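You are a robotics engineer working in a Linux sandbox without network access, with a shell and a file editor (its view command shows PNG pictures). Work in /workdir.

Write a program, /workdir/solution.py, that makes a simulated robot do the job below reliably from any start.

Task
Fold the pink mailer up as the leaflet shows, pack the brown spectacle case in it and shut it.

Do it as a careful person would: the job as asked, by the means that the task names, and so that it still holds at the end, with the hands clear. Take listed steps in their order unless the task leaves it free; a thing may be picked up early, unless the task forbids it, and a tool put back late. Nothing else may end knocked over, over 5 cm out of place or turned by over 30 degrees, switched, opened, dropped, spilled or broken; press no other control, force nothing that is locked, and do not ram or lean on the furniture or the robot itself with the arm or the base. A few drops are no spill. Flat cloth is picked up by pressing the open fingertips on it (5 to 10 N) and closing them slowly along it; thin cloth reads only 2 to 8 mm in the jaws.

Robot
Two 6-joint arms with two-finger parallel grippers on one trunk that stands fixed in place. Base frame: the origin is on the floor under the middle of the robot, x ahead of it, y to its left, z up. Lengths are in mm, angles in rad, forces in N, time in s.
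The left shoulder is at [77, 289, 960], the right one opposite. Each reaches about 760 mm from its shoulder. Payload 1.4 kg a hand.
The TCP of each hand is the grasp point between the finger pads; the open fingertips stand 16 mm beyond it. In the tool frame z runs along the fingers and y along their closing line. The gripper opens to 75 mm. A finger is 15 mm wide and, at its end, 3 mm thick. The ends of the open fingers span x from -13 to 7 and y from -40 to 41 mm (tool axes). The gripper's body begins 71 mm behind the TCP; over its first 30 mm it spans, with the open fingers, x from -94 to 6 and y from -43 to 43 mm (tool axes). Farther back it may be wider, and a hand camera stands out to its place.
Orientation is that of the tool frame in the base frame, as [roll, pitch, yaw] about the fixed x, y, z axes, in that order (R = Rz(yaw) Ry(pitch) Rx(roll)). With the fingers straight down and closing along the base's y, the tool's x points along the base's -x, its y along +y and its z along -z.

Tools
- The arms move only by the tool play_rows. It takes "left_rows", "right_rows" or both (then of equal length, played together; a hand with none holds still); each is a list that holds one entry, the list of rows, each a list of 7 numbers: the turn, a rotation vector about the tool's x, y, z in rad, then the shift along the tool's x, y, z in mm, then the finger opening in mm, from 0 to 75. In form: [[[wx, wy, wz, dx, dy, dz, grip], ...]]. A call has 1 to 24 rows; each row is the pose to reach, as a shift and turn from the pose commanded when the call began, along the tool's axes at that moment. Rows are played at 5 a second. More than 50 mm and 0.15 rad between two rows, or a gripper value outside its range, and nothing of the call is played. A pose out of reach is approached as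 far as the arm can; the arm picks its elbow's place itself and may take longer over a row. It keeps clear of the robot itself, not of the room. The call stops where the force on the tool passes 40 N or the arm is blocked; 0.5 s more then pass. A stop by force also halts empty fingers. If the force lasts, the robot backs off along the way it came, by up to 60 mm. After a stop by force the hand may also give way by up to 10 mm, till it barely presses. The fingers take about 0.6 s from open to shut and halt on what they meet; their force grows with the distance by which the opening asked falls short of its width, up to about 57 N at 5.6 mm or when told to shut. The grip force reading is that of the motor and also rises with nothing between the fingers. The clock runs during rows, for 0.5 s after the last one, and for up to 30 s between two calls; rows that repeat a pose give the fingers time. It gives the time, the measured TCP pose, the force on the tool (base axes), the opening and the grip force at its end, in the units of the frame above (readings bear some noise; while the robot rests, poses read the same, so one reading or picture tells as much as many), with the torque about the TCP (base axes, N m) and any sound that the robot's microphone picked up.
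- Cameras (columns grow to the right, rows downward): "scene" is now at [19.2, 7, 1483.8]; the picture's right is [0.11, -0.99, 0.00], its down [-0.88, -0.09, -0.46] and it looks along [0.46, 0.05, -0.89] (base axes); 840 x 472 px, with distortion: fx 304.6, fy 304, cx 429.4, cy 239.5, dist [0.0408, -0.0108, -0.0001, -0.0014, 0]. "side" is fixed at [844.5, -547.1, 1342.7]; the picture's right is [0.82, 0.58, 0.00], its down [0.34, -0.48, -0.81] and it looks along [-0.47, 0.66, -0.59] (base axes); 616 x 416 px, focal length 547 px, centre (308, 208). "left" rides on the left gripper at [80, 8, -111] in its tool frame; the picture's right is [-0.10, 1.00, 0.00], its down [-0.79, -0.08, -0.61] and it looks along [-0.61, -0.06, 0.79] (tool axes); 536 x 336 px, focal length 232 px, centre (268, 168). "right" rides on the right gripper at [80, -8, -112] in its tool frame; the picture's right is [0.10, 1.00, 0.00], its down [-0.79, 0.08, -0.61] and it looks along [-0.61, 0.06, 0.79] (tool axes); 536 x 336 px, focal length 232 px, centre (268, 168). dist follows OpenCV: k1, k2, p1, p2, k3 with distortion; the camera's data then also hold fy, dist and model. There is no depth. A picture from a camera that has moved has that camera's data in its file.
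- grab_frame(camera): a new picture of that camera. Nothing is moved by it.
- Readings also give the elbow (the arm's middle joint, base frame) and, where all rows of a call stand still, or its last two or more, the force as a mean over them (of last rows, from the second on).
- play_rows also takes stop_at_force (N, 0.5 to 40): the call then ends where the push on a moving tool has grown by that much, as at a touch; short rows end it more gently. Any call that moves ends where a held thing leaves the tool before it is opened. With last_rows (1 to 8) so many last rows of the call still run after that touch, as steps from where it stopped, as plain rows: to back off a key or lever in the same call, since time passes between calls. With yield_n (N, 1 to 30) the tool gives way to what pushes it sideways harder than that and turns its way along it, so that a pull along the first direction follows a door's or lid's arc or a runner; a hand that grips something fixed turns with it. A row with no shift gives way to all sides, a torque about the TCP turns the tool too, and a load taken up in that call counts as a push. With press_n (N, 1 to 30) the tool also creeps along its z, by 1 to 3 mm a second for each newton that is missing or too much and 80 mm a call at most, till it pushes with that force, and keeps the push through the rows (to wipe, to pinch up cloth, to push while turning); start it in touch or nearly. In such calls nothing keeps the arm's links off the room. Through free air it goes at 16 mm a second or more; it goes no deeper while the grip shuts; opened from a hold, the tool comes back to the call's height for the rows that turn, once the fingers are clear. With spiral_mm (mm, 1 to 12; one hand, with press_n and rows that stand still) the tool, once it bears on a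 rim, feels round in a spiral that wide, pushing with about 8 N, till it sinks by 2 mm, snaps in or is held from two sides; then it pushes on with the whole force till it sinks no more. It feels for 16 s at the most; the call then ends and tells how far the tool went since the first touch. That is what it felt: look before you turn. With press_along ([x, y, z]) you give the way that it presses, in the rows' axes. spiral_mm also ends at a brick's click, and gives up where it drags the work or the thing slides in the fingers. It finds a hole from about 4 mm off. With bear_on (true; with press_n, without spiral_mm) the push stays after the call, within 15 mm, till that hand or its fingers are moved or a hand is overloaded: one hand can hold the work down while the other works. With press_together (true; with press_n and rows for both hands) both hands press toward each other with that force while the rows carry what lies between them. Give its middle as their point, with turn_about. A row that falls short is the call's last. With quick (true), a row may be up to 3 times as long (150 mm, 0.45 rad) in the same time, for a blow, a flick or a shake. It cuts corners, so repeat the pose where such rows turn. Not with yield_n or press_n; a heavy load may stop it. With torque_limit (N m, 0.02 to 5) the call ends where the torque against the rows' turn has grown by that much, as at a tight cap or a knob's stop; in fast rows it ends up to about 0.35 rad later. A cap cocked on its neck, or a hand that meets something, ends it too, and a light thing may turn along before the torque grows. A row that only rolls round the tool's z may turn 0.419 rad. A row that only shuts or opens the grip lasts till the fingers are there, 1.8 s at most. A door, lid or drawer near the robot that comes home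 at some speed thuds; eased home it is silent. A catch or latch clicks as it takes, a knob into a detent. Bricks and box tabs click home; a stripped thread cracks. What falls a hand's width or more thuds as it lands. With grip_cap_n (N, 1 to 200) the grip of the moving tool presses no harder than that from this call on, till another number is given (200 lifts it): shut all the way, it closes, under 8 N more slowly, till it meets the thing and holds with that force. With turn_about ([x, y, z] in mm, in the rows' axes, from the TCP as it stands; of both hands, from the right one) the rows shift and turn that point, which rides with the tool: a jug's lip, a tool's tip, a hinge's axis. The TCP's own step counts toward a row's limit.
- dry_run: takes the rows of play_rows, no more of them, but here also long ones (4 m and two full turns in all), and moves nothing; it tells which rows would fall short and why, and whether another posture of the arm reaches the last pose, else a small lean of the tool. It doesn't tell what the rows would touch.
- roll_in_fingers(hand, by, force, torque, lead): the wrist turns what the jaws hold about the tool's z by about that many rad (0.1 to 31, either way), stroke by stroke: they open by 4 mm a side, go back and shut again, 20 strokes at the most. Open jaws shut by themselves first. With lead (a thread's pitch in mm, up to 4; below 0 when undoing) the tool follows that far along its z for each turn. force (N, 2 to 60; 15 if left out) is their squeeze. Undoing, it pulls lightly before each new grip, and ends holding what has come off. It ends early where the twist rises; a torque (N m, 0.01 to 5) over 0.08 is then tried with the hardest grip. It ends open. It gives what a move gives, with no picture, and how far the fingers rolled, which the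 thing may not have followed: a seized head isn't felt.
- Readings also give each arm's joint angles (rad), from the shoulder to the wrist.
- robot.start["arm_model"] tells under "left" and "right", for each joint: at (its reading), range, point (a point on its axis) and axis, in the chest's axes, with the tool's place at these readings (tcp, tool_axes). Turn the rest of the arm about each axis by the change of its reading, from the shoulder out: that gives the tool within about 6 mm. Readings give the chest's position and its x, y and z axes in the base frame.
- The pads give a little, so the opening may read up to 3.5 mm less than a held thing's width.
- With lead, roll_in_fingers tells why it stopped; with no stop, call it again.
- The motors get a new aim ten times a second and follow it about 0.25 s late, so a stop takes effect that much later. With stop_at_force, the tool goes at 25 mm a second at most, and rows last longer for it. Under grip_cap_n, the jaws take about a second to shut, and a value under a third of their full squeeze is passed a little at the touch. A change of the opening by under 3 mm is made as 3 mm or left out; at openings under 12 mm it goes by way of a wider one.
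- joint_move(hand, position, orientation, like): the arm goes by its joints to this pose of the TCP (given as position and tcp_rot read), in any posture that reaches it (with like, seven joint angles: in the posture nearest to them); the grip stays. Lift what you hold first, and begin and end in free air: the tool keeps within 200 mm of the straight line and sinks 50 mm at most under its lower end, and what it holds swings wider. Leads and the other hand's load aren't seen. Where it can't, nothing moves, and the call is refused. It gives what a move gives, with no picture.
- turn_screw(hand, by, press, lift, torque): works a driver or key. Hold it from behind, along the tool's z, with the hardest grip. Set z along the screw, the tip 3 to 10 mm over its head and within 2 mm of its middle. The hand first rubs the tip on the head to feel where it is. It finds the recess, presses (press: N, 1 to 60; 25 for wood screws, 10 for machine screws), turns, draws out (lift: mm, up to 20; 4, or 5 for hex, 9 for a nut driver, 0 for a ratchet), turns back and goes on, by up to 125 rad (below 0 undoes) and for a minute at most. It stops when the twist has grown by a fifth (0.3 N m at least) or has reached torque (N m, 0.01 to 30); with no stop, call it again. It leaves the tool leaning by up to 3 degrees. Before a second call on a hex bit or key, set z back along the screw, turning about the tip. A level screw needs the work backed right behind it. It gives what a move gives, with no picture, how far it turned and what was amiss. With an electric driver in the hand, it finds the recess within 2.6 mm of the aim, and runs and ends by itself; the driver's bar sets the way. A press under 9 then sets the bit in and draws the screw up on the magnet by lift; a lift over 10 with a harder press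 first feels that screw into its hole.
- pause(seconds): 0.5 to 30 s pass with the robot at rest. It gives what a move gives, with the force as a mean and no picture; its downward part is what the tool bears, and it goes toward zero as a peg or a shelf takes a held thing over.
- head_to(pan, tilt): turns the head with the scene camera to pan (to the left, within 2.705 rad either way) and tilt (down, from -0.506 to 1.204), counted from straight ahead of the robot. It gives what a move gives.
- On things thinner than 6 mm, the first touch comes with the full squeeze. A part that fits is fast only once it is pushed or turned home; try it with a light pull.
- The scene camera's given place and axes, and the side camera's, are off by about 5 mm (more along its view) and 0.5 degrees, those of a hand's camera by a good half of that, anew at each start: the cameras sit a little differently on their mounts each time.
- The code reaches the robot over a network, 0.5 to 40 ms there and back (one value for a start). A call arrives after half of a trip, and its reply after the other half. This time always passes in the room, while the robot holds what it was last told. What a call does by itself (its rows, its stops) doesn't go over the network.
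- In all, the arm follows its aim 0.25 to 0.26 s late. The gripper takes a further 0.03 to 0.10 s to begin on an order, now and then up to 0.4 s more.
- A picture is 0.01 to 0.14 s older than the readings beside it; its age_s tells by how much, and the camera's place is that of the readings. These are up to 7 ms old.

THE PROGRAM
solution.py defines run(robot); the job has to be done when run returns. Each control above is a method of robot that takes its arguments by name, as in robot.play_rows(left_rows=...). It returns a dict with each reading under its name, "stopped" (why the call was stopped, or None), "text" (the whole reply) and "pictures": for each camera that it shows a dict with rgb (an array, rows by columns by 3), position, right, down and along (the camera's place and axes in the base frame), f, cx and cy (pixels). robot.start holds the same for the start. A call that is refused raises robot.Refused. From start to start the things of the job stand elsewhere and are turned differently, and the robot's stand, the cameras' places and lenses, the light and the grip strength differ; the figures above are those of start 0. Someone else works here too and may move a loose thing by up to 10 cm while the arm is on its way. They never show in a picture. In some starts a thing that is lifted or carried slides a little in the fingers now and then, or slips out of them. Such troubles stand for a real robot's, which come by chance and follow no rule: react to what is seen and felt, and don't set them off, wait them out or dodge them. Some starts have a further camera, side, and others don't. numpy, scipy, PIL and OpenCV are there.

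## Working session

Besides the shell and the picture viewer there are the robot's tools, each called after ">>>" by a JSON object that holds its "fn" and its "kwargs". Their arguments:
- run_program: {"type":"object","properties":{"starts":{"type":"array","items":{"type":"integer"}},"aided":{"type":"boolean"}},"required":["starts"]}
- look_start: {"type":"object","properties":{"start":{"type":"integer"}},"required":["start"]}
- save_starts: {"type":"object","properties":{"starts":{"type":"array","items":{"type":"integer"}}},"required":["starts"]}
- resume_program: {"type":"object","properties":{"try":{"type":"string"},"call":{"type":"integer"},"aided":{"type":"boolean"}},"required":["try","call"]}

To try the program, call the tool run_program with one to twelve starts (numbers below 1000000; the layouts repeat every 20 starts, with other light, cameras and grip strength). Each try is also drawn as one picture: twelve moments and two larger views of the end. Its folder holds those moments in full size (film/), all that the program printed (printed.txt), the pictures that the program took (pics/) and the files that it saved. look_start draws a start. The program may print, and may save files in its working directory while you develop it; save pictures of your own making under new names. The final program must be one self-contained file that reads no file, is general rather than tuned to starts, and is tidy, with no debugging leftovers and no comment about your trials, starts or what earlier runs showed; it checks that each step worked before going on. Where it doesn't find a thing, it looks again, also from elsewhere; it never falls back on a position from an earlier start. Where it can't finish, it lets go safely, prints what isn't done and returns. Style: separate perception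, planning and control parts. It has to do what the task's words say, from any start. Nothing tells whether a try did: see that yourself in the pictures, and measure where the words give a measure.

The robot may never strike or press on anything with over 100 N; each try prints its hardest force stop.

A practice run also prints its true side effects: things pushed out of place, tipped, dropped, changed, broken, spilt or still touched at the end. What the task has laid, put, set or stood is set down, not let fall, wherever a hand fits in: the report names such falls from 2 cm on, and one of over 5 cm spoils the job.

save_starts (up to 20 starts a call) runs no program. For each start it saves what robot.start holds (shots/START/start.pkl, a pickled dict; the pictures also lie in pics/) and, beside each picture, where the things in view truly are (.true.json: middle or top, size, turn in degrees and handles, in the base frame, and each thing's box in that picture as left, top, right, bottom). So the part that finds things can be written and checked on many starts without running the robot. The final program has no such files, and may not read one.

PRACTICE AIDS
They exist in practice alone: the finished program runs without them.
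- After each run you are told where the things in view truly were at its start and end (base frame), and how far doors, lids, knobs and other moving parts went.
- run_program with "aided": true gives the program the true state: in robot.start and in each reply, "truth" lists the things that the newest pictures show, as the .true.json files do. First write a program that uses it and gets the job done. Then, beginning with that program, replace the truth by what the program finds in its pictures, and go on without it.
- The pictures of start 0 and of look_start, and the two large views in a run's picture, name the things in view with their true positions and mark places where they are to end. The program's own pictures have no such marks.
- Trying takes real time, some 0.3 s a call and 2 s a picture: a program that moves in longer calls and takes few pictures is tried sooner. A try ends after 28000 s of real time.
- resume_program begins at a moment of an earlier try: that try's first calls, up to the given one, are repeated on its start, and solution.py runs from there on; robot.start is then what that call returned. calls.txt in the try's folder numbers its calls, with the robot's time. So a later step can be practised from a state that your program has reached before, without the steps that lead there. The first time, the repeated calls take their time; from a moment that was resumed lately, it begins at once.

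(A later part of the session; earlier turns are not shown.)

```bash
cd /workdir/src; cat p8_steps.py x_b.py dbg.py dbg_run.py
```

```text
# ------------------------------------------------------------------ the job


def locate_case(bench):
    """Finds the case from afar, then from near by with the right hand's camera."""
    bench.rest(*SIDES)
    case = find_case(bench.view("scene"))
    if case is None:
        raise Trouble("the case can't be found")
    arm = bench.arms["right"]
    toward = bearing(arm.points[1] - case[:3, 3])
    bench.hands.swing(right=(lookout_joints(arm, case[:3, 3], toward, 360), OPEN))
    near = find_case(bench.view("right"), case[:3, 3])
    return case if near is None else near


def slide_case(bench, goal):
    """A fingertip on its top slides the case to a place on the table."""
    arm = bench.arms["right"]
    for _ in range(4):
        case = locate_case(bench)
        shift = (goal - case[:3, 3]) * [1, 1, 0]
        print('case', case[:2, 3].round(), round(heading(case)), 'goal', goal[:2].round(), TRUTH['C']['centre'], TRUTH['C']['yaw'], TRUTH['C']['tilt'])
        if np.linalg.norm(shift) < 25:
            return
        home, ahead = apply(inverse(case), arm.points[1]), unit(shift) @ case[:3, :3]
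        spot = apply(case, [35 * unit(home)[0], -4 * ahead[1], CASE[2]])
        down, along = drag_ways(arm, np.linspace(spot, spot + shift, 9), 8)
        bench.approach(ROOM, right=down[0])
        bench.hands.follow(ROOM, {"right": down})
        bench.hands.drive(ROOM, {"right": along}, step=10)
        bench.rise(50, "right")
    raise Trouble("the case won't slide to its place")


def slide_blank(bench, work):
    """Two fingertips slide the blank to the work frame."""
    for _ in range(5):
        off = difference(work, bench.frame)
        if abs(off[2]) < 4 and np.linalg.norm(off[3:]) < 15:
            return
        tracks = drag_tracks(bench.arms, bench.table, bench.frame, work)
        plans = {side: drag_ways(bench.arms[side], track, 9) for side, track in tracks.items()}
        bench.approach(ROOM, **{side: down[0] for side, (down, _) in plans.items()})
        bench.hands.follow(ROOM, {side: down for side, (down, _) in plans.items()})
        bench.hands.drive(ROOM, {side: along for side, (_, along) in plans.items()}, step=10)
        bench.rise(60, *SIDES)
        bench.rest(*SIDES)
        bench.frame = find_blank(bench.view("scene"))[0]
        bench.look()
    raise Trouble("the blank won't slide to its place")


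def lift_side_flap(bench, side):
    """Pinches the flat inner wall against its crease and pivots, so that it keeps a set."""
    out = X * -SIDES[side]
    landing = lift_landing(out[:2] * 149.5, out, 57, 270, 15)
    bench.hold(side, landing)
    landed = bench.here(side, landing[0].point)
    bench.move(side, [lift_way(landed, out, tilt) for tilt in (-1.5, -0.5)])
    bench.hands.grip(side, 0, 13, 6)
    for tilts in ((0.5, 1.5, 2.5, 4, 6), (9, 13, 18), (24, 30), (36,), (42,), (48,)):
        ways = [lift_way(landed, out, tilt) for tilt in tilts]
        if bench.hands.width(side) < 35 or not can_reach(bench.arms[side], [bench.frame @ ways[-1].tool]):
            break
        bench.move(side, ways, grip=0, step=2)
    rep(bench, side, 'up', cams=())
    bench.hands.grip(side, OPEN)
    bench.move(side, [lift_way(landed, out, 15, 5), lift_way(landed, out, 15, 0).raised(50)], grip=OPEN)
    bench.look()


def lift_front_wall(bench):
    """The left hand tilts the blank by its flap, so that the right one can take the front wall."""
    outside, under, lifted, lowered = flap_lift_ways()
    bench.hold("left", [outside.raised(90), outside.raised(12), outside, under])
    bench.hands.grip("left", 0, 15, 2)
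    bench.move("left", [lifted], grip=0)
    pinch = front_pinch_ways()
    bench.hold("right", [pinch[0].backed(110), pinch[0]])
    rep(bench, 'right', 'under', pinch[0].point); zs(bench)
    bench.move("left", [lowered], grip=0)
    bench.move("right", pinch[1:], grip_cap_n=200)
    bench.hands.grip("right", 0, 30, 2)
    rep(bench, 'right', 'clamp')
    bench.move("left", [under.raised(8)], grip=0)
    bench.hands.grip("left", 36, rows=1)
    bench.move("left", [outside.shifted([-10, 0, 4]), outside.shifted([-20, 0, 60])])
    bench.move("right", [pinch[-1].pushing(-Z * 4)])
    rep(bench, 'right', 'press')
    bench.move("right", [*pinch[-2::-1], pinch[0].backed(110)], grip_cap_n=200)
    bench.look()


def scoop_back_wall(bench):
    """A press on the lifted front wall tips the lid off the table, so that a finger gets under."""
    rests = bench.angles
    hold = holding((-10, -8), 18, 12, 8, -33)
    touch, flat = (at(hold[-1].tool[:3, :3], [-25, -56.5 - 32 * cos(a), BOARD + 32 * sin(a)])
                   for a in (rests["front"], 0))
    bench.hold("right", [touch.raised(70), touch.raised(8), touch, flat.pushing(-Z * 6)])
    rep(bench, 'right', 'seesaw', cams=('side',))
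    under = scoop_ways(rests, [8])[0].shifted([4, -4, 0])
    bench.hold("left", [under.shifted([-90, -40, 90]), under.shifted([-72, -5, 25]), under.shifted([-62, 0, 0]), under])
    rep(bench, 'left', 'under', under.point, cams=('side',))
    bench.move("right", [flat, touch.raised(15), hold[-1].raised(45), *hold[1:]])
    rep(bench, 'right', 'hold', cams=('side',))
    bench.drive(left=scoop_ways(rests, [20, 32, 44, 56, 68, 78, 86, 88]))
    rep(bench, 'left', 'end', under.point, cams=('side',))
    back = scoop_ways({**rests, "back": 43}, [70, 55, 43])
    clear = back[-1].shifted([0, 10, -10])
    bench.move("left", [*back, clear, clear.shifted([-85, -10, 25]), clear.shifted([-100, -40, 80])])
    bench.leave("right")
    bench.look()


def raise_back_wall(bench):
    """Folds the back wall far over; the holding hand steps out from under the lid for the last part."""
    rests = bench.angles
    rest = rests["back"]
    hold = holding((20, -33), 18, 11, 28, -42)
    aside = [hold[2], hold[2].shifted([15, 0, 5]), hold[2].shifted([160, 0, 22])]
    bench.hold("right", hold)
    ways = back_wall_ways(rests, [*np.linspace(rest - 8, 110, 8), 118, 125, 131, 135])
    behind = ways[0].shifted(np.array([0, sin(rest), -cos(rest)]) * np.interp(rest, [45, 80], [26, 10]) + Z * 4)
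    bench.hold("left", [behind.shifted([-100, -40, 80]), behind.shifted([-80, -5, 15]), behind])
    bench.drive(left=ways, right=braced(hold[-1], ways))
    bench.move("right", aside)
    rep(bench, 'left', 'aside', cams=())
    bench.drive(left=back_wall_ways(rests, [142, 149, 155, 160, 164, 164]))
    rep(bench, 'left', 'end', cams=())
    back = back_wall_ways({**rests, "back": 90}, [148, 134, 122, 110, 99, 88])
    bench.move("left", back[:2])
    bench.move("right", [*aside[::-1], hold[-1]])
    rep(bench, 'left', 'in', cams=())
    bench.move("left", [*back[2:], back[-1].shifted([0, 22, 0]), back[-1].shifted([0, 40, 35]), back[-1].shifted([-110, 25, 60])])
    bench.leave("right")
    bench.look()


def raise_front_wall(bench):
    rests = bench.angles
    hold = holding((0, 13), 19, 182, -26, -8)
    ways = front_wall_ways(rests, [*np.linspace(rests["front"], 130, 10), 140, 148, 156, 163, 168, 168])
    bench.hold("left", hold)
    bench.hold("right", [ways[0].shifted([0, -30, 70]), ways[0].shifted([0, -14, 3]), ways[0].shifted([0, -3, 0])])
    bench.drive(right=ways, left=braced(hold[-1], ways))
    rep(bench, 'right', 'end', cams=())
    back = front_wall_ways({**rests, "front": 90}, [145, 130, 115, 100, 88])
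    bench.move_both(right=back, left=[hold[-1]])
    bench.move("right", [back[-1].shifted([0, -15, 5]), back[-1].shifted([20, -25, 70])])
    bench.leave("left")
    bench.look()


def fold_ears(bench, side, ears):
    """One hand holds the base while the other bends ears in far enough to stay."""
    rests = dict(bench.angles)
    bench.hold(OTHER[side], holding(*EAR_HOLDS[OTHER[side]]))
    for ear in ears:
        ways = ear_ways(rests, ear, [*np.linspace(rests[ear] - 25, 140, 10), 152, 158])
        above = ways[0].backed(100) if "back" in ear else ways[0].raised(70)
        if ear == ears[0]:
            bench.approach(**{side: above})
        bench.move(side, [above, ways[0].backed(0)])
        bench.drive(**{side: ways[1:]})
        rep(bench, side, 'end', cams=('side',))
        rests[ear] = 78
        back = ear_ways(rests, ear, [140, 120, 100])
        bench.move(side, [*back, back[-1].backed(100)])
    bench.leave(OTHER[side])
    bench.look()


def crease_side_wall(bench, side):
    """Breaks in the creases at the outer wall's top and foot, which the softer third one would spare."""
    bench.hold(OTHER[side], holding(*WALL_HOLDS[OTHER[side]]))
    sheathe = sheathe_ways(side)
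    bench.hold(side, [sheathe[0].raised(90), sheathe[0].raised(12), sheathe[0]])
    bench.drive(5, **{side: sheathe[1:]})
    bench.hands.grip(side, 0, 45, 5)
    rep(bench, side, 'clamp', sheathe[-1].point)
    for w in crease_ways(side):
        bench.move(side, [w], step=5, grip=0)
        rep(bench, side, 'crease', w.point, cams=())
    bench.hands.grip(side, 30)
    rep(bench, side, 'open', w.point)
    here = bench.here(side)
    bench.move(side, [here.backed(0), here.backed(90)])
    bench.leave(OTHER[side])
    bench.look()


def square_walls(bench, side):
    """A press on a side's two ears draws the front and back walls upright."""
    pin = pinning(bench.angles, side)
    bench.hold(side, pin[:3])
    bench.move(side, pin[3:], step=4)
    rep(bench, side, 'pin', pin[0].point)
    bench.leave(side)


def close_side_wall(bench, side):
    """Stands the outer wall up and rolls the inner one over the ears, till its tabs click."""
    rests, other = bench.angles, OTHER[side]
    bench.hold(other, holding(*WALL_HOLDS[other]))
    stand = stand_ways(side, np.linspace(rests[f"{side} outer"] - 10, 89, 5))
    bench.hold(side, [stand[0].backed(90), stand[0].backed(0)])
    bench.drive(6, **{side: stand[1:] + roll_over_ways(side)})
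    for cap in (12, 30):
        bench.move(side, [crimp_way(side, 0, 2)], grip_cap_n=cap)
        bench.hands.grip(side, 0, cap, 3)
        rep(bench, side, 'squeeze', stand[0].point)
    bench.leave(other)
    bench.withdraw(other)
    state(bench, 'sq'); print('calls', TRUTH['calls'])
    for lean in range(6, 43, 6):
        bench.move(side, [crimp_way(side, lean, min(4 + lean / 2, 16))], grip_cap_n=200)
        rep(bench, side, f'crimp{lean}', stand[0].point)
    bench.move(side, [crimp_way(side, 20, 6)])
    bench.hands.grip(side, 40)
    rep(bench, side, 'open', stand[0].point)
    here = bench.here(side)
    bench.move(side, [here, here.raised(30), here.raised(70).backed(40)])
    bench.look()
def run(robot):
    b = bench = restore(robot, '/workdir/runs/065_start0/sq.pkl')
    side = 'right'
    try:
        b.frame = TRUTH['off'] @ TRUTH['F']
        for lean in range(0, 37, 4):
            w = crimp_way(side, lean, 57, min(4 + lean / 2, 12))
            bench.move(side, [w], grip_cap_n=200)
            rep(bench, side, f'crimp{lean}', w.point)
            if 'click' in b.hands.reading['text'] or lean == 36: break
        state(bench, 'clk'); print('calls', TRUTH['calls'])
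        lean += 5
        for cap in (57, 38, 22, 10):
            w = crimp_way(side, lean, cap, 12 * cap / 57)
            bench.move(side, [w], grip_cap_n=cap)
            bench.hands.grip(side, 0, cap, 2)
            rep(bench, side, f'cap{cap}', w.point)
        w = crimp_way(side, lean, 0, 0); w.opening = b.hands.width(side) + 14
        bench.move(side, [w], grip_cap_n=200)
        bench.hands.grip(side, w.opening, 200, 2)
        rep(bench, side, 'open', w.point)
        bench.move(side, [w.backed(20), w.backed(80)])
        rep(bench, side, 'out', w.point)
        bench.look()
    except Trouble as e: print('TROUBLE', e)

import pickle, time
np.set_printoptions(suppress=True, linewidth=200)
LOG = []
TRUE_NAMES = {'front wall': 'front', 'back wall': 'back', 'lid': 'lid', 'tuck flap': 'tuck'}
for _s in SIDES:
    TRUE_NAMES.update({f'{_s} outer wall': f'{_s} outer', f'{_s} wall top': f'{_s} top', f'{_s} inner wall': f'{_s} inner', f'{_s} front ear': f'{_s} front ear', f'{_s} back ear': f'{_s} back ear', f'{_s} lid wing': f'{_s} wing'})
def true_frame(truth):
    m = [t for t in truth or [] if t['name'] == 'pink mailer']
    return on_table(*m[0]['centre'][:2], m[0]['yaw']) if m else None
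MID = {n: np.r_[(np.min(p[3], 0) + np.max(p[3], 0)) / 2, 0] for n, p in PANELS.items()}
def true_angles(truth):
    seen = {TRUE_NAMES[t['name'][12:]]: t for t in truth or [] if t['name'][12:] in TRUE_NAMES and 'now' in t}
    A = {k: t['now'] for k, t in seen.items()}; F = true_frame(truth)
    stale = [n for n in NAMES[1:] if n not in A and any(carries(n, k) for k in seen)]
    if stale and F is not None:
        old = TRUTH.get('A', {})
        def res(x):
            P = panel_poses({**A, **dict(zip(stale, x))})
            return np.r_[np.concatenate([apply(F @ P[NAMES.index(k)], MID[k]) - t['centre'] for k, t in seen.items()]), .02 * (x - [old.get(n, 0) for n in stale])]
        A.update(zip(stale, least_squares(res, [old.get(n, 0) + .1 for n in stale]).x))
    return A
def slim(r): return {k: v for k, v in r.items() if k not in ('pictures', 'text', 'truth')}
def dump(robot): pickle.dump(dict(log=LOG, start=robot.start), open('log.pkl', 'wb'))
TRUTH = {}
SHORT = {n: ''.join(w[0] for w in n.split()).upper() if ' ' in n else n for n in NAMES}
def rep(b, side, label, point=TIP, cams=('side',)):
    h = b.hands
    for c in cams:
        r = b.robot.grab_frame(camera=c); TRUTH['F'] = true_frame(r['truth']) if true_frame(r['truth']) is not None else TRUTH.get('F')
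        TRUTH.setdefault('A', {}).update(true_angles(r['truth']))
    if not cams:
        t = h.reading.get('truth'); TRUTH.setdefault('A', {}).update(true_angles(t))
        if true_frame(t) is not None: TRUTH['F'] = true_frame(t)
    G = inverse(b.frame); T = G @ h.tool(side); want = G @ h.arms[side].true_pose(h.goal[side]); d = difference(b.frame, TRUTH['off'] @ TRUTH['F'])
    print(f"{label:8s}{side[0]} t{h.reading['clock']:.0f} tip", apply(T, point).round(0), 'err', (apply(T, point) - apply(want, point)).round(0), 'rot', round(np.linalg.norm(difference(want, T)[:3])), 'f', (G[:3, :3] @ h.reading[side + '_contact_force']).round(0),
          f"w{h.width(side):.0f}/{h.reading[side + '_grasp_force']:.0f}N", 'box', d[2:5].round(0), ' '.join(f'{SHORT[k]}={v:.0f}' for k, v in TRUTH['A'].items() if abs(v) > 1.5))
def zs(b):
    t = b.robot.grab_frame(camera='scene')['truth']
    print('    z', {SHORT[TRUE_NAMES[x['name'][12:]]]: apply(inverse(b.frame), apply(TRUTH['off'], x['centre'])).round(0).tolist() for x in t if x['name'][12:] in ('front wall', 'right front ear', 'left front ear', 'lid')})
def state(b, name='state', quiet=False):
    h = b.hands
    d = dict(clock=h.reading['clock'], frame=b.frame, angles=b.angles, table_colour=b.table_colour, errors={s: a.errors for s, a in h.arms.items()}, mounts={s: a.mount for s, a in h.arms.items()}, arms={s: vars(a) for s, a in h.arms.items()},
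             hands={k: getattr(h, k) for k in 'commanded sense aim goal load opening'.split()}, truth=dict(TRUTH), extra={k: v for k, v in vars(b).items() if k not in ('robot', 'hands', 'shot', 'views', 'arms', 'entries')})
    pickle.dump(d, open(name + '.pkl', 'wb')); quiet or print('STATE', name, 'clock', h.reading['clock'])
class Counted:
    def __init__(s, robot): s._r = robot
    def __getattr__(s, k):
        a = getattr(s._r, k)
        if k in ('start', 'Refused'): return a
        def f(*x, **y):
            TRUTH['calls'] = TRUTH.get('calls', 0) + 1
            return a(*x, **y)
        return f
def restore(robot, path, call=None, cls=None):
    robot = Counted(robot)
    d = pickle.load(open(path, 'rb')); cls = cls or Aided; b = cls.__new__(cls); h = Hands.__new__(Hands)
    ref = Hands(type('R', (), dict(start=pickle.load(open('/workdir/shots/0/start.pkl', 'rb'))))); vars(h).update(vars(ref))
    h.robot, h.reading = robot, robot.start; vars(h).update(d['hands'])
    for s in SIDES: vars(h.arms[s]).update(d['arms'][s])
    b.entries = {}; vars(b).update(d['extra']); b.robot, b.hands, b.arms = robot, h, h.arms; TRUTH.update(d['truth']); TRUTH['calls'] = call or TRUTH['calls']
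    assert abs(d.get('clock', robot.start['clock']) - robot.start['clock']) < .6, 'wrong call'
    return b
def fmt(A): return ' '.join(f'{SHORT[k]}={v:.0f}' for k, v in A.items() if abs(v) > 1.5)
class Aided(Bench):
    """frame by vision, angles by truth; logs each look"""
    def __init__(self, robot): Bench.__init__(self, Counted(robot))
    def view(self, camera):
        v = Bench.view(self, camera); t = self.shot.get('truth')
        TRUTH.setdefault('A', {}).update(true_angles(t)); TRUTH['T'] = t
        if true_frame(t) is not None: TRUTH['F'] = true_frame(t)
        for c in t or []:
            if c['name'] == 'brown spectacle case': TRUTH['C'] = c
        return v
    def survey(self):
        Bench.survey(self); TRUTH['off'] = self.frame @ inverse(TRUTH['F'])
    def estimate(self, views, shift):
        before = self.frame, dict(self.angles)
        if 'side' in self.robot.start['pictures'] or TRUTH.get('side', 1):
            try: TRUTH['A'].update(true_angles(self.robot.grab_frame(camera='side')['truth']))
            except self.robot.Refused: TRUTH['side'] = 0; TRUTH['calls'] -= 1
        self.angles = dict(TRUTH['A']); self.frame = ref = TRUTH['off'] @ TRUTH['F']
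        fit = Bench.estimate(self, views, 5)
        n = TRUTH['n'] = TRUTH.get('n', 0) + 1
        pickle.dump(dict(views=[(v.picture, v.camera, v.table_colour, v.free) for v in views], before=before, frame=self.frame, angles=self.angles, truth=TRUTH['T']), open(f'look{n:02d}.pkl', 'wb'))
        print(f"LOOK{n} call {TRUTH.get('calls')} t{self.hands.reading['clock']:.0f} at {self.frame[0,3]:.0f},{self.frame[1,3]:.0f},{heading(self.frame):.0f} moved", difference(before[0], self.frame)[2:5].round(0), 'vs', difference(ref, self.frame)[2:5].round(0), f'{fit.share:.2f}', fmt(self.angles))
        state(self, f's{n:02d}', quiet=True)
        return fit
def _on_step(h, side, frame, way, extra):
    if not TRUTH.get('verbose') or not way.drive.any(): return
    t = h.reading.get('truth'); A = TRUTH.setdefault('A', {}); old = dict(A); A.update(true_angles(t))
    if true_frame(t) is not None: TRUTH['F'] = true_frame(t)
    p = apply(inverse(frame) @ h.tool(side), way.point)
    print(f"  {side[0]}", p.round(0), 'err', (p - way.place()).round(0), f'F{np.linalg.norm(way.force):.0f}{extra:+.0f}', 'box', difference(frame, TRUTH['off'] @ TRUTH['F'])[2:5].round(0), ' '.join(f'{SHORT[k]}={v:.0f}' for k, v in A.items() if abs(v - old.get(k, 0)) > .7))
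Hands.on_step = _on_step

def _on_reply(h):
    extra = [l for l in h.reading['text'].split('\n') if not l.startswith(('clock', 'left_', 'right_', 'chest', 'head', 'left joints', 'right joints', 'stops so far'))]
    if extra: print('  !!', f"t{h.reading['clock']:.0f}", extra)
    if TRUTH.get('both'): print('     ', *[(s[0], np.round(h.reading[s + '_position']), np.round(h.reading[s + '_contact_force'])) for s in SIDES])
Hands.on_reply = _on_reply

import builtins
def print(*a, **k):
    with open('out.txt', 'a') as f: builtins.print(*a, **k, file=f)
```

```bash
cd /workdir/src; cat p3_arm.py p4_vision.py
```

```text
# ------------------------------------------------------------------ the arms' model

SIDES = {"left": 1, "right": -1}
OPEN = 75.0
TIP = np.array([2.0, 0, 16])
APEXES = np.array([[4.3, -40.2, 16], [4.3, 40.2, 16]])
STIFFNESS = np.array([80, 80, 80, 10, 10, 10.0])
BACKLASH = np.radians([0.14, 0.05, 0.03, 0.04, 0.07, 0.05])


class Arm:
    """Kinematics of one arm, with the errors that its own camera has shown."""
    JOINTS = [0, 1, 3, 4, 5, 6]
    ERROR_SPREAD = np.array([0.8, 0.8, 0.8, 2, 2, 4, 0.3, 0.3, 0.3, 2, 2, 4])

    def __init__(self, start, side):
        model = start["arm_model"][side]
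        chest = pose(np.array(start["chest axes"]).T, start["chest position"])
        self.side = side
        self.home = np.array(model["at"])[self.JOINTS]
        self.limits = np.array(model["range"])[self.JOINTS].T + [[0.05], [-0.05]]
        self.points = apply(chest, np.array(model["point"])[self.JOINTS])
        self.axes = [unit(chest[:3, :3] @ model["axis"][j]) for j in self.JOINTS]
        tool = Rotation.from_matrix(np.array(model["tool_axes"]).T).as_matrix()
        self.tool = chest @ pose(tool, model["tcp"])
        self.errors = np.zeros(len(self.ERROR_SPREAD))
        self.mount = inverse(read_pose(start, side)) @ camera_pose(start["pictures"][side])

    def chain(self, joints):
        """The tool's pose, and a point on each joint's axis with its direction."""
        frame, points, axes = np.eye(4), [], []
        for point, axis, angle in zip(self.points, self.axes, joints - self.home):
            points.append(apply(frame, point))
            axes.append(frame[:3, :3] @ axis)
            step = rotation(axis * angle)
            frame = frame @ pose(step, point - step @ point)
        return frame @ self.tool, np.array(points), np.array(axes)

    def jacobian(self, joints):
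        frame, points, axes = self.chain(joints)
        return frame, np.vstack([np.cross(axes, frame[:3, 3] - points).T, axes.T])

    def true_pose(self, joints):
        return self.chain(joints + np.radians(self.errors[:6]))[0]

    def true_mount(self):
        return self.mount @ nudge(self.errors[6:])

    def true_camera(self, joints):
        return self.true_pose(joints) @ self.true_mount()

    def solve(self, goal, joints, true=True):
        """The joint readings nearest to the given ones for a pose, and by how much they miss."""
        weights = np.array([1, 1, 1, 200, 200, 200.0])
        for _ in range(40):
            frame, jacobian = self.jacobian(joints + true * np.radians(self.errors[:6]))
            miss = weights * np.r_[goal[:3, 3] - frame[:3, 3],
                                   rotation_vector(goal[:3, :3] @ frame[:3, :3].T)]
            if np.linalg.norm(miss) < 0.05:
                break
            jacobian = jacobian * weights[:, None]
            step = np.linalg.solve(jacobian.T @ jacobian + 25 * np.eye(6), jacobian.T @ miss)
            joints = np.clip(joints + step * min(1, 0.4 / np.abs(step).max()), *self.limits)
        return joints, np.linalg.norm(miss)

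    def read_joints(self, reading):
        joints = np.array(reading[f"{self.side}_joint angles"])[self.JOINTS]
        return self.solve(read_pose(reading, self.side), joints, true=False)[0]


def read_pose(reading, side):
    return pose(Rotation.from_euler("xyz", reading[f"{side}_tcp_rot"]).as_matrix(),
                reading[f"{side}_position"])


def camera_pose(picture):
    axes = np.c_[picture["right"], picture["down"], picture["along"]]
    return pose(Rotation.from_matrix(axes).as_matrix(), picture["position"])


def finger_corners(side, opening):
    """The hull of one finger in the tool's frame; side is +1 or -1 along its y."""
    sections = ((16, -2, 2.5), (0, -15, 6), (-20, -33, 14), (-40, -59, 22), (-56, -92, 28))
    return np.array([(x, side * (opening / 2 + y), z)
                     for z, back, thick in sections for x in (back, 8) for y in (0, thick)])


PALM = np.array([(x, y, z) for x in (-100, 10) for y in (-45, 45) for z in (-56, -90)])
CAMERA_BODY = np.array([(x, y, z) for x in (55, 100) for y in (-30, 30) for z in (-84, -135)])


# ------------------------------------------------------------------ perception


def image_of(picture, points):
    """The pixels at which points in the camera's frame show."""
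    depth = np.maximum(points[..., 2], 1)
    x, y = points[..., 0] / depth, points[..., 1] / depth
    if "dist" in picture:
        k1, k2, p1, p2 = picture["dist"][:4]
        r2 = np.minimum(x * x + y * y, 4)
        gain = 1 + k1 * r2 + k2 * r2 * r2
        x, y = (x * gain + 2 * p1 * x * y + p2 * (r2 + 2 * x * x),
                y * gain + p1 * (r2 + 2 * y * y) + 2 * p2 * x * y)
    return np.stack([picture["cx"] + picture["f"] * x,
                     picture["cy"] + picture.get("fy", picture["f"]) * y], -1) - 0.5


class View:
    """One picture with its camera."""

    def __init__(self, picture, camera, table_colour=None):
        self.picture, self.camera, self.slack = picture, camera, np.full(6, 1e-3)
        self.rgb = cv2.GaussianBlur(picture["rgb"].astype(np.float32), (0, 0), 0.7) + 4
        self.chroma = np.log(self.rgb[..., [0, 2]] / self.rgb[..., [1]])
        self.free = np.ones(self.rgb.shape[:2], np.uint8)
        self.table_colour = self.find_table_colour() if table_colour is None else table_colour
        red, blue = np.moveaxis(self.chroma - self.table_colour, -1, 0)
        self.red, self.blue = red, blue
        self.pink = np.clip(np.minimum(red / 0.2, blue / 0.13), 0, 1).astype(np.float32)
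        dark = (self.rgb[..., 1] < 0.4 * np.percentile(self.rgb[..., 1], 90)) & (red < 0.15)
        dark = cv2.morphologyEx(dark.astype(np.uint8), cv2.MORPH_OPEN, np.ones((5, 5)))
        self.free[cv2.dilate(dark, np.ones((3, 3))) > 0] = 0

    def project(self, points):
        return image_of(self.picture, apply(inverse(self.camera), points))

    def hide(self, points):
        """Leaves out the part of the picture that the hull of the points covers."""
        local = apply(inverse(self.camera), points)
        local = local[local[:, 2] > 10]
        if len(local) > 2:
            hull = cv2.convexHull(np.round(image_of(self.picture, local)).astype(np.int32))
            cv2.fillConvexPoly(self.free, hull, 0)
            cv2.polylines(self.free, [hull], True, 0, 7)

    @staticmethod
    def sample(image, pixels, outside=0.0):
        return map_coordinates(image, [pixels[..., 1], pixels[..., 0]], order=1, cval=outside)

    def from_above(self, image, height=0.0):
        """The image as a map of the table, one cell for each point of GRID."""
        return self.sample(image.astype(np.float32), self.project(GRID + Z * height))

    def find_table_colour(self):
        green = self.from_above(self.rgb[..., 1])
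        lit = green > 0.6 * np.percentile(green[green > 0], 90)
        colours = np.stack([self.from_above(self.chroma[..., k])[lit] for k in (0, 1)], -1)
        colours = colours[np.abs(colours - [0.06, -0.14]).max(1) < 0.16]
        return np.median(colours, 0)


CELL = 4.0
GRID = np.stack(np.meshgrid(np.arange(-100, 1000, CELL), np.arange(-560, 700, CELL), [TABLE_Z],
                            indexing="ij"), -1)[:, :, 0]


def cell_of(points):
    return (points[..., :2] - GRID[0, 0, :2]) / CELL


def find_blank(view, yaws=range(-180, 180, 3)):
    """Matches the flat blank's shape on the table: its frame and the share of it that is seen."""
    pink = view.from_above(view.pink * view.free, BOARD)
    bare = view.from_above((np.hypot(view.red, view.blue) < 0.1) & (view.rgb[..., 1] > 70)
                           & (view.free > 0), BOARD)
    span = np.arange(-BLANK_REACH - 20, BLANK_REACH + 21, CELL)
    around = np.stack(np.meshgrid(span, span, [0], indexing="ij"), -1)[:, :, 0]
    best = (-np.inf, None)
    for yaw in yaws:
        inside = (panel_at(around @ turn(Z, yaw)) >= 0).astype(np.float32)
        ring = cv2.dilate(inside, np.ones((11, 11))) - inside
        score = (cv2.filter2D(pink, -1, inside - ring, borderType=cv2.BORDER_CONSTANT)
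                 - cv2.filter2D(bare, -1, inside, borderType=cv2.BORDER_CONSTANT)) / inside.sum()
        if score.max() > best[0]:
            x, y, _ = GRID[np.unravel_index(score.argmax(), score.shape)]
            best = (score.max(), on_table(x, y, yaw))
    return best[1], best[0]


class Outline:
    """The mailer's edges that a view should show, for a guess at its frame and angles."""

    def __init__(self, view, frame, angles):
        poses = panel_poses(angles)
        eye = apply(inverse(frame), view.camera[:3, 3])
        facing = np.sign([apply(inverse(p), eye)[2] for p in poses])
        flat = EDGE_POINT + Z * BOARD / 2 * facing[EDGE_PANEL, None]

        def place(points):
            return place_points(poses, EDGE_PANEL, points)

        def show(points):
            return view.project(apply(frame, place(points)))

        pixels = show(flat)
        along = show(flat + 0.5 * np.cross(Z, EDGE_NORMAL)) - pixels
        normals = along[:, ::-1] * [1, -1] / (np.linalg.norm(along, axis=1)[:, None] + 1e-9)
        spread = ((show(flat + 0.5 * EDGE_NORMAL) - pixels) * normals).sum(1) * 2
        normals *= np.sign(spread)[:, None]
        mm_a_pixel = 1 / np.maximum(np.abs(spread), 0.02)[:, None]
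        ahead = apply(inverse(view.camera) @ frame, place(flat))[:, 2] > 20
        seen = (ahead & (np.abs(spread) > 0.1) & (view.sample(view.free, pixels) > 0)
                & (first_hit(poses, eye, place(flat - EDGE_NORMAL)) == EDGE_PANEL))
        behind = np.maximum(*[first_hit(poses, eye, place(flat + EDGE_NORMAL * (1 + k * mm_a_pixel)))
                              for k in (1, 3)])
        self.panel, self.flat, self.behind = EDGE_PANEL[seen], flat[seen], behind[seen]
        self.pixels, self.normals = pixels[seen], normals[seen]


def place_points(poses, panels, points):
    return np.einsum("nij,nj->ni", poses[panels, :3, :3], points) + poses[panels, :3, 3]


def find_pink_rims(view, pixels, normals, reach):
    """Along each normal, the step from pink to something else: whether found, and how far off."""
    steps = np.arange(-reach - 3, reach + 3.1, 0.5)
    line = pixels[:, None] + normals[:, None] * steps[:, None]
    pink, free = view.sample(view.pink, line), view.sample(view.free, line)
    tint = view.sample(view.rgb[..., 0] - view.rgb[..., 1] * np.exp(view.table_colour[0]), line)
    inner, outer = (pink[:, :-12] + pink[:, 2:-10]) / 2, (pink[:, 12:] + pink[:, 10:-2]) / 2
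    usable = (inner > 0.65) & (outer < 0.45) & (free[:, :-12] > 0) & (free[:, 12:] > 0)
    fall = np.maximum(tint[:, 5:-7] - tint[:, 7:-5], 0) * usable
    offsets = steps[6:-6]
    best = (fall * np.exp(-0.5 * (offsets / reach) ** 2)).argmax(1)
    fall = np.maximum(tint[:, 5:-7] - tint[:, 7:-5], 0) * (np.abs(offsets - offsets[best, None]) <= 2)
    found = usable[np.arange(len(best)), best] & (fall.max(1) > 2.5)
    return found, (fall ** 2 * offsets).sum(1) / ((fall ** 2).sum(1) + 1e-9)


class Fit:
    """Lays the mailer's outline on one or more views.

    spread is how far its frame may be off (turns, then shifts, in its own axes);
    loose names the angles to fit as well, each with how far it may be off.
    """

    def __init__(self, views, frame, angles, spread, loose=None, reaches=(16, 8, 4, 2.5)):
        self.views, self.start, self.guess, self.loose = views, frame, angles, loose or {}
        spread = np.concatenate([spread, list(self.loose.values())] + [v.slack for v in views])
        self.x = np.zeros(len(spread))
        self.place()
        for reach in reaches:
            matches = [self.match(k, reach) for k in range(len(views))]
            for _ in range(4):
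                parts = [self.misses(k, *match[:4]) for k, match in enumerate(matches)]
                miss, slopes = (np.concatenate(part) for part in zip(*parts))
                weighted = slopes.T / (max(reach / 4, 1.0) ** 2 + (2 * miss) ** 2)
                self.information = weighted @ slopes
                self.x -= np.linalg.solve(self.information + np.diag(spread ** -2.0),
                                          weighted @ miss + self.x / spread ** 2)
                self.place()
        self.share = (np.abs(miss) < 1.2).sum() / max(sum(match[4] for match in matches), 50)
        self.doubt = np.sqrt(np.diag(np.linalg.inv(self.information + np.diag(spread ** -2.0))))

    def place(self):
        frame, folds, cameras = np.split(self.x, [6, 6 + len(self.loose)])
        self.frame = self.start @ nudge(frame)
        self.angles = {**self.guess, **{name: self.guess.get(name, 0) + change
                                        for name, change in zip(self.loose, folds)}}
        self.poses = panel_poses(self.angles)
        self.cameras = [view.camera @ nudge(change)
                        for view, change in zip(self.views, cameras.reshape(-1, 6))]

    def match(self, k, reach):
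        """The outline's points that are found in a view, where, and how many were sought."""
        view = self.views[k]
        outline = Outline(view, view.camera @ inverse(self.cameras[k]) @ self.frame, self.angles)
        rim = np.flatnonzero(outline.behind < 0)
        found, offsets = find_pink_rims(view, outline.pixels[rim], outline.normals[rim], reach)
        use = rim[found]
        goals = outline.pixels[use] + outline.normals[use] * offsets[found, None]
        return outline.panel[use], outline.flat[use], goals, outline.normals[use], len(rim)

    def misses(self, k, panels, flat, goals, normals):
        """By how many pixels the matched points are off, and how that changes with the fit."""
        def off(points):
            return ((image_of(self.views[k].picture, points) - goals) * normals).sum(1)

        def twist(points, gradient):
            return np.c_[np.radians(np.cross(points, gradient)), gradient]

        points, seen_from = place_points(self.poses, panels, flat), inverse(self.cameras[k]) @ self.frame
        local = apply(seen_from, points)
        gradient = np.stack([off(local + 0.1 * e) - off(local) for e in (X, Y, Z)], -1) / 0.1
        slopes = np.zeros((len(points), len(self.x)))
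        slopes[:, :6] = twist(points, gradient @ seen_from[:3, :3])
        creases, axes = crease_lines(self.poses)
        for column, j in enumerate(map(NAMES.index, self.loose), 6):
            slopes[:, column] = CARRIES[j, panels] * np.radians(
                np.cross(points - creases[j], slopes[:, 3:6]) @ axes[j])
        first = 6 + len(self.loose) + 6 * k
        slopes[:, first:first + 6] = -twist(local, gradient)
        return off(local), slopes


def find_table(view, frame):
    """A map of how far inside the table's top each point of GRID lies."""
    green = view.from_above(view.rgb[..., 1])
    bare = view.from_above(np.hypot(view.red, view.blue) < 0.09) > 0.5
    covered = view.from_above((view.pink > 0.3) | (view.red > 0.25)) > 0.5
    top = (bare & (green > 0.55 * np.percentile(green[bare], 80))) | covered
    top = cv2.morphologyEx(top.astype(np.uint8), cv2.MORPH_CLOSE, np.ones((4, 4)))
    labels = cv2.connectedComponents(cv2.morphologyEx(top, cv2.MORPH_OPEN, np.ones((9, 9))))[1]
    top = binary_fill_holes(labels == labels[tuple(cell_of(frame[:3, 3]).astype(int))])
    return distance_transform_edt(top) * CELL


def least_margin(table, points):
    return map_coordinates(table, cell_of(points).T, order=1).min()


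def case_hull():
    """Points on the spectacle case, whose edges are rounded."""
    ball = [(cos(a) * cos(b), sin(a) * cos(b), sin(b))
            for a in range(0, 360, 30) for b in range(-90, 91, 30)]
    return np.array([Z * CASE[2] / 2 + np.sign(np.round(p, 3) + 1e-4) * (CASE / 2 - 11)
                     + np.multiply(p, 11) for p in ball])


CASE_HULL = case_hull()


def find_case(view, near=None):
    """The spectacle case's frame on the table, fitted to a brown patch; None if none fits."""
    brown = ((view.red > 0.26) & (view.blue < -0.06) & (view.free > 0)).astype(np.uint8)
    brown = cv2.morphologyEx(brown, cv2.MORPH_CLOSE, np.ones((5, 5)))
    count, labels = cv2.connectedComponents(brown)
    cells = view.sample(labels, np.round(view.project(GRID + Z * CASE[2] / 2)))
    ways = np.array([(cos(a), sin(a)) for a in range(0, 360, 10)])
    best = (np.inf, None)
    for label in range(1, count):
        spots = GRID[cells == label][:, :2]
        if not 0.6 < len(spots) * CELL ** 2 / (CASE[0] * CASE[1]) < 3:
            continue
        if near is not None and np.linalg.norm(spots.mean(0) - near[:2]) > 200:
            continue
        extent = (np.argwhere(labels == label)[:, ::-1] @ ways.T).max(0)

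        def misses(x):
            return (view.project(apply(on_table(*x), CASE_HULL)) @ ways.T).max(0) - extent

        along = np.linalg.svd(spots - spots.mean(0), full_matrices=False)[2][0]
        x = least_squares(misses, [*spots.mean(0), bearing(along)], loss="soft_l1").x
        scale = np.linalg.norm(on_table(*x)[:3, 3] - view.camera[:3, 3]) / view.picture["f"]
        miss = np.abs(misses(x)).mean() * scale
        if miss < min(best[0], 7):
            best = (miss, on_table(*x))
    return best[1]


def find_apexes(arm, pictures):
    """The pixels at which the open fingers' dark tips end in the hand's own pictures."""
    grey = np.median([picture["rgb"].mean(-1) for picture in pictures], 0)
    steps = np.stack(np.meshgrid(*[np.arange(-14, 14.1, 0.25)] * 2), -1)
    apexes = []
    for guess in image_of(pictures[0], apply(inverse(arm.mount), APEXES)):
        patch = View.sample(grey, guess + steps)
        dark = steps[patch < np.percentile(patch, [3, 70]).mean()]
        top = dark[dark[:, 1] < dark[:, 1].min() + 1.5]
        apexes.append(guess + [top[:, 0].mean(), top[:, 1].min()])
    return np.array(apexes)


class Sighting:
    """The flat blank as a hand's camera saw it."""

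    def __init__(self, joints, view, fit):
        self.joints, self.picture = joints, view.picture
        self.blank = inverse(view.camera) @ fit.frame
        doubt = (4 * np.linalg.inv(fit.information[:6, :6] + 1e-6 * np.eye(6))
                 + np.diag([0.15] * 3 + [0.7] * 3) ** 2)
        self.weight = np.linalg.cholesky(np.linalg.inv(doubt)).T


def calibrate(arms, sightings, frame):
    """Finds both arms' errors from their sightings of the blank, and returns its frame."""
    apexes = {side: find_apexes(arm, [s.picture for s in sightings[side]])
              for side, arm in arms.items()}

    def misses(x):
        now, result = frame @ nudge(np.r_[0, 0, x[:3], 0]), [x[:3] / [3, 10, 10]]
        for (side, arm), errors in zip(arms.items(), x[3:].reshape(2, -1)):
            arm.errors = errors
            tips = image_of(sightings[side][0].picture, apply(inverse(arm.true_mount()), APEXES))
            result += [errors / arm.ERROR_SPREAD, (tips - apexes[side]).ravel() / 0.5]
            result += [s.weight @ difference(s.blank, inverse(arm.true_camera(s.joints)) @ now)
                       for s in sightings[side]]
        return np.concatenate(result)

    guess = np.zeros(3 + 2 * len(Arm.ERROR_SPREAD))
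    best = least_squares(misses, guess, loss="soft_l1", f_scale=2, max_nfev=15).x
    return frame @ nudge(np.r_[0, 0, best[:3], 0]), np.sqrt(np.mean(misses(best) ** 2))
```

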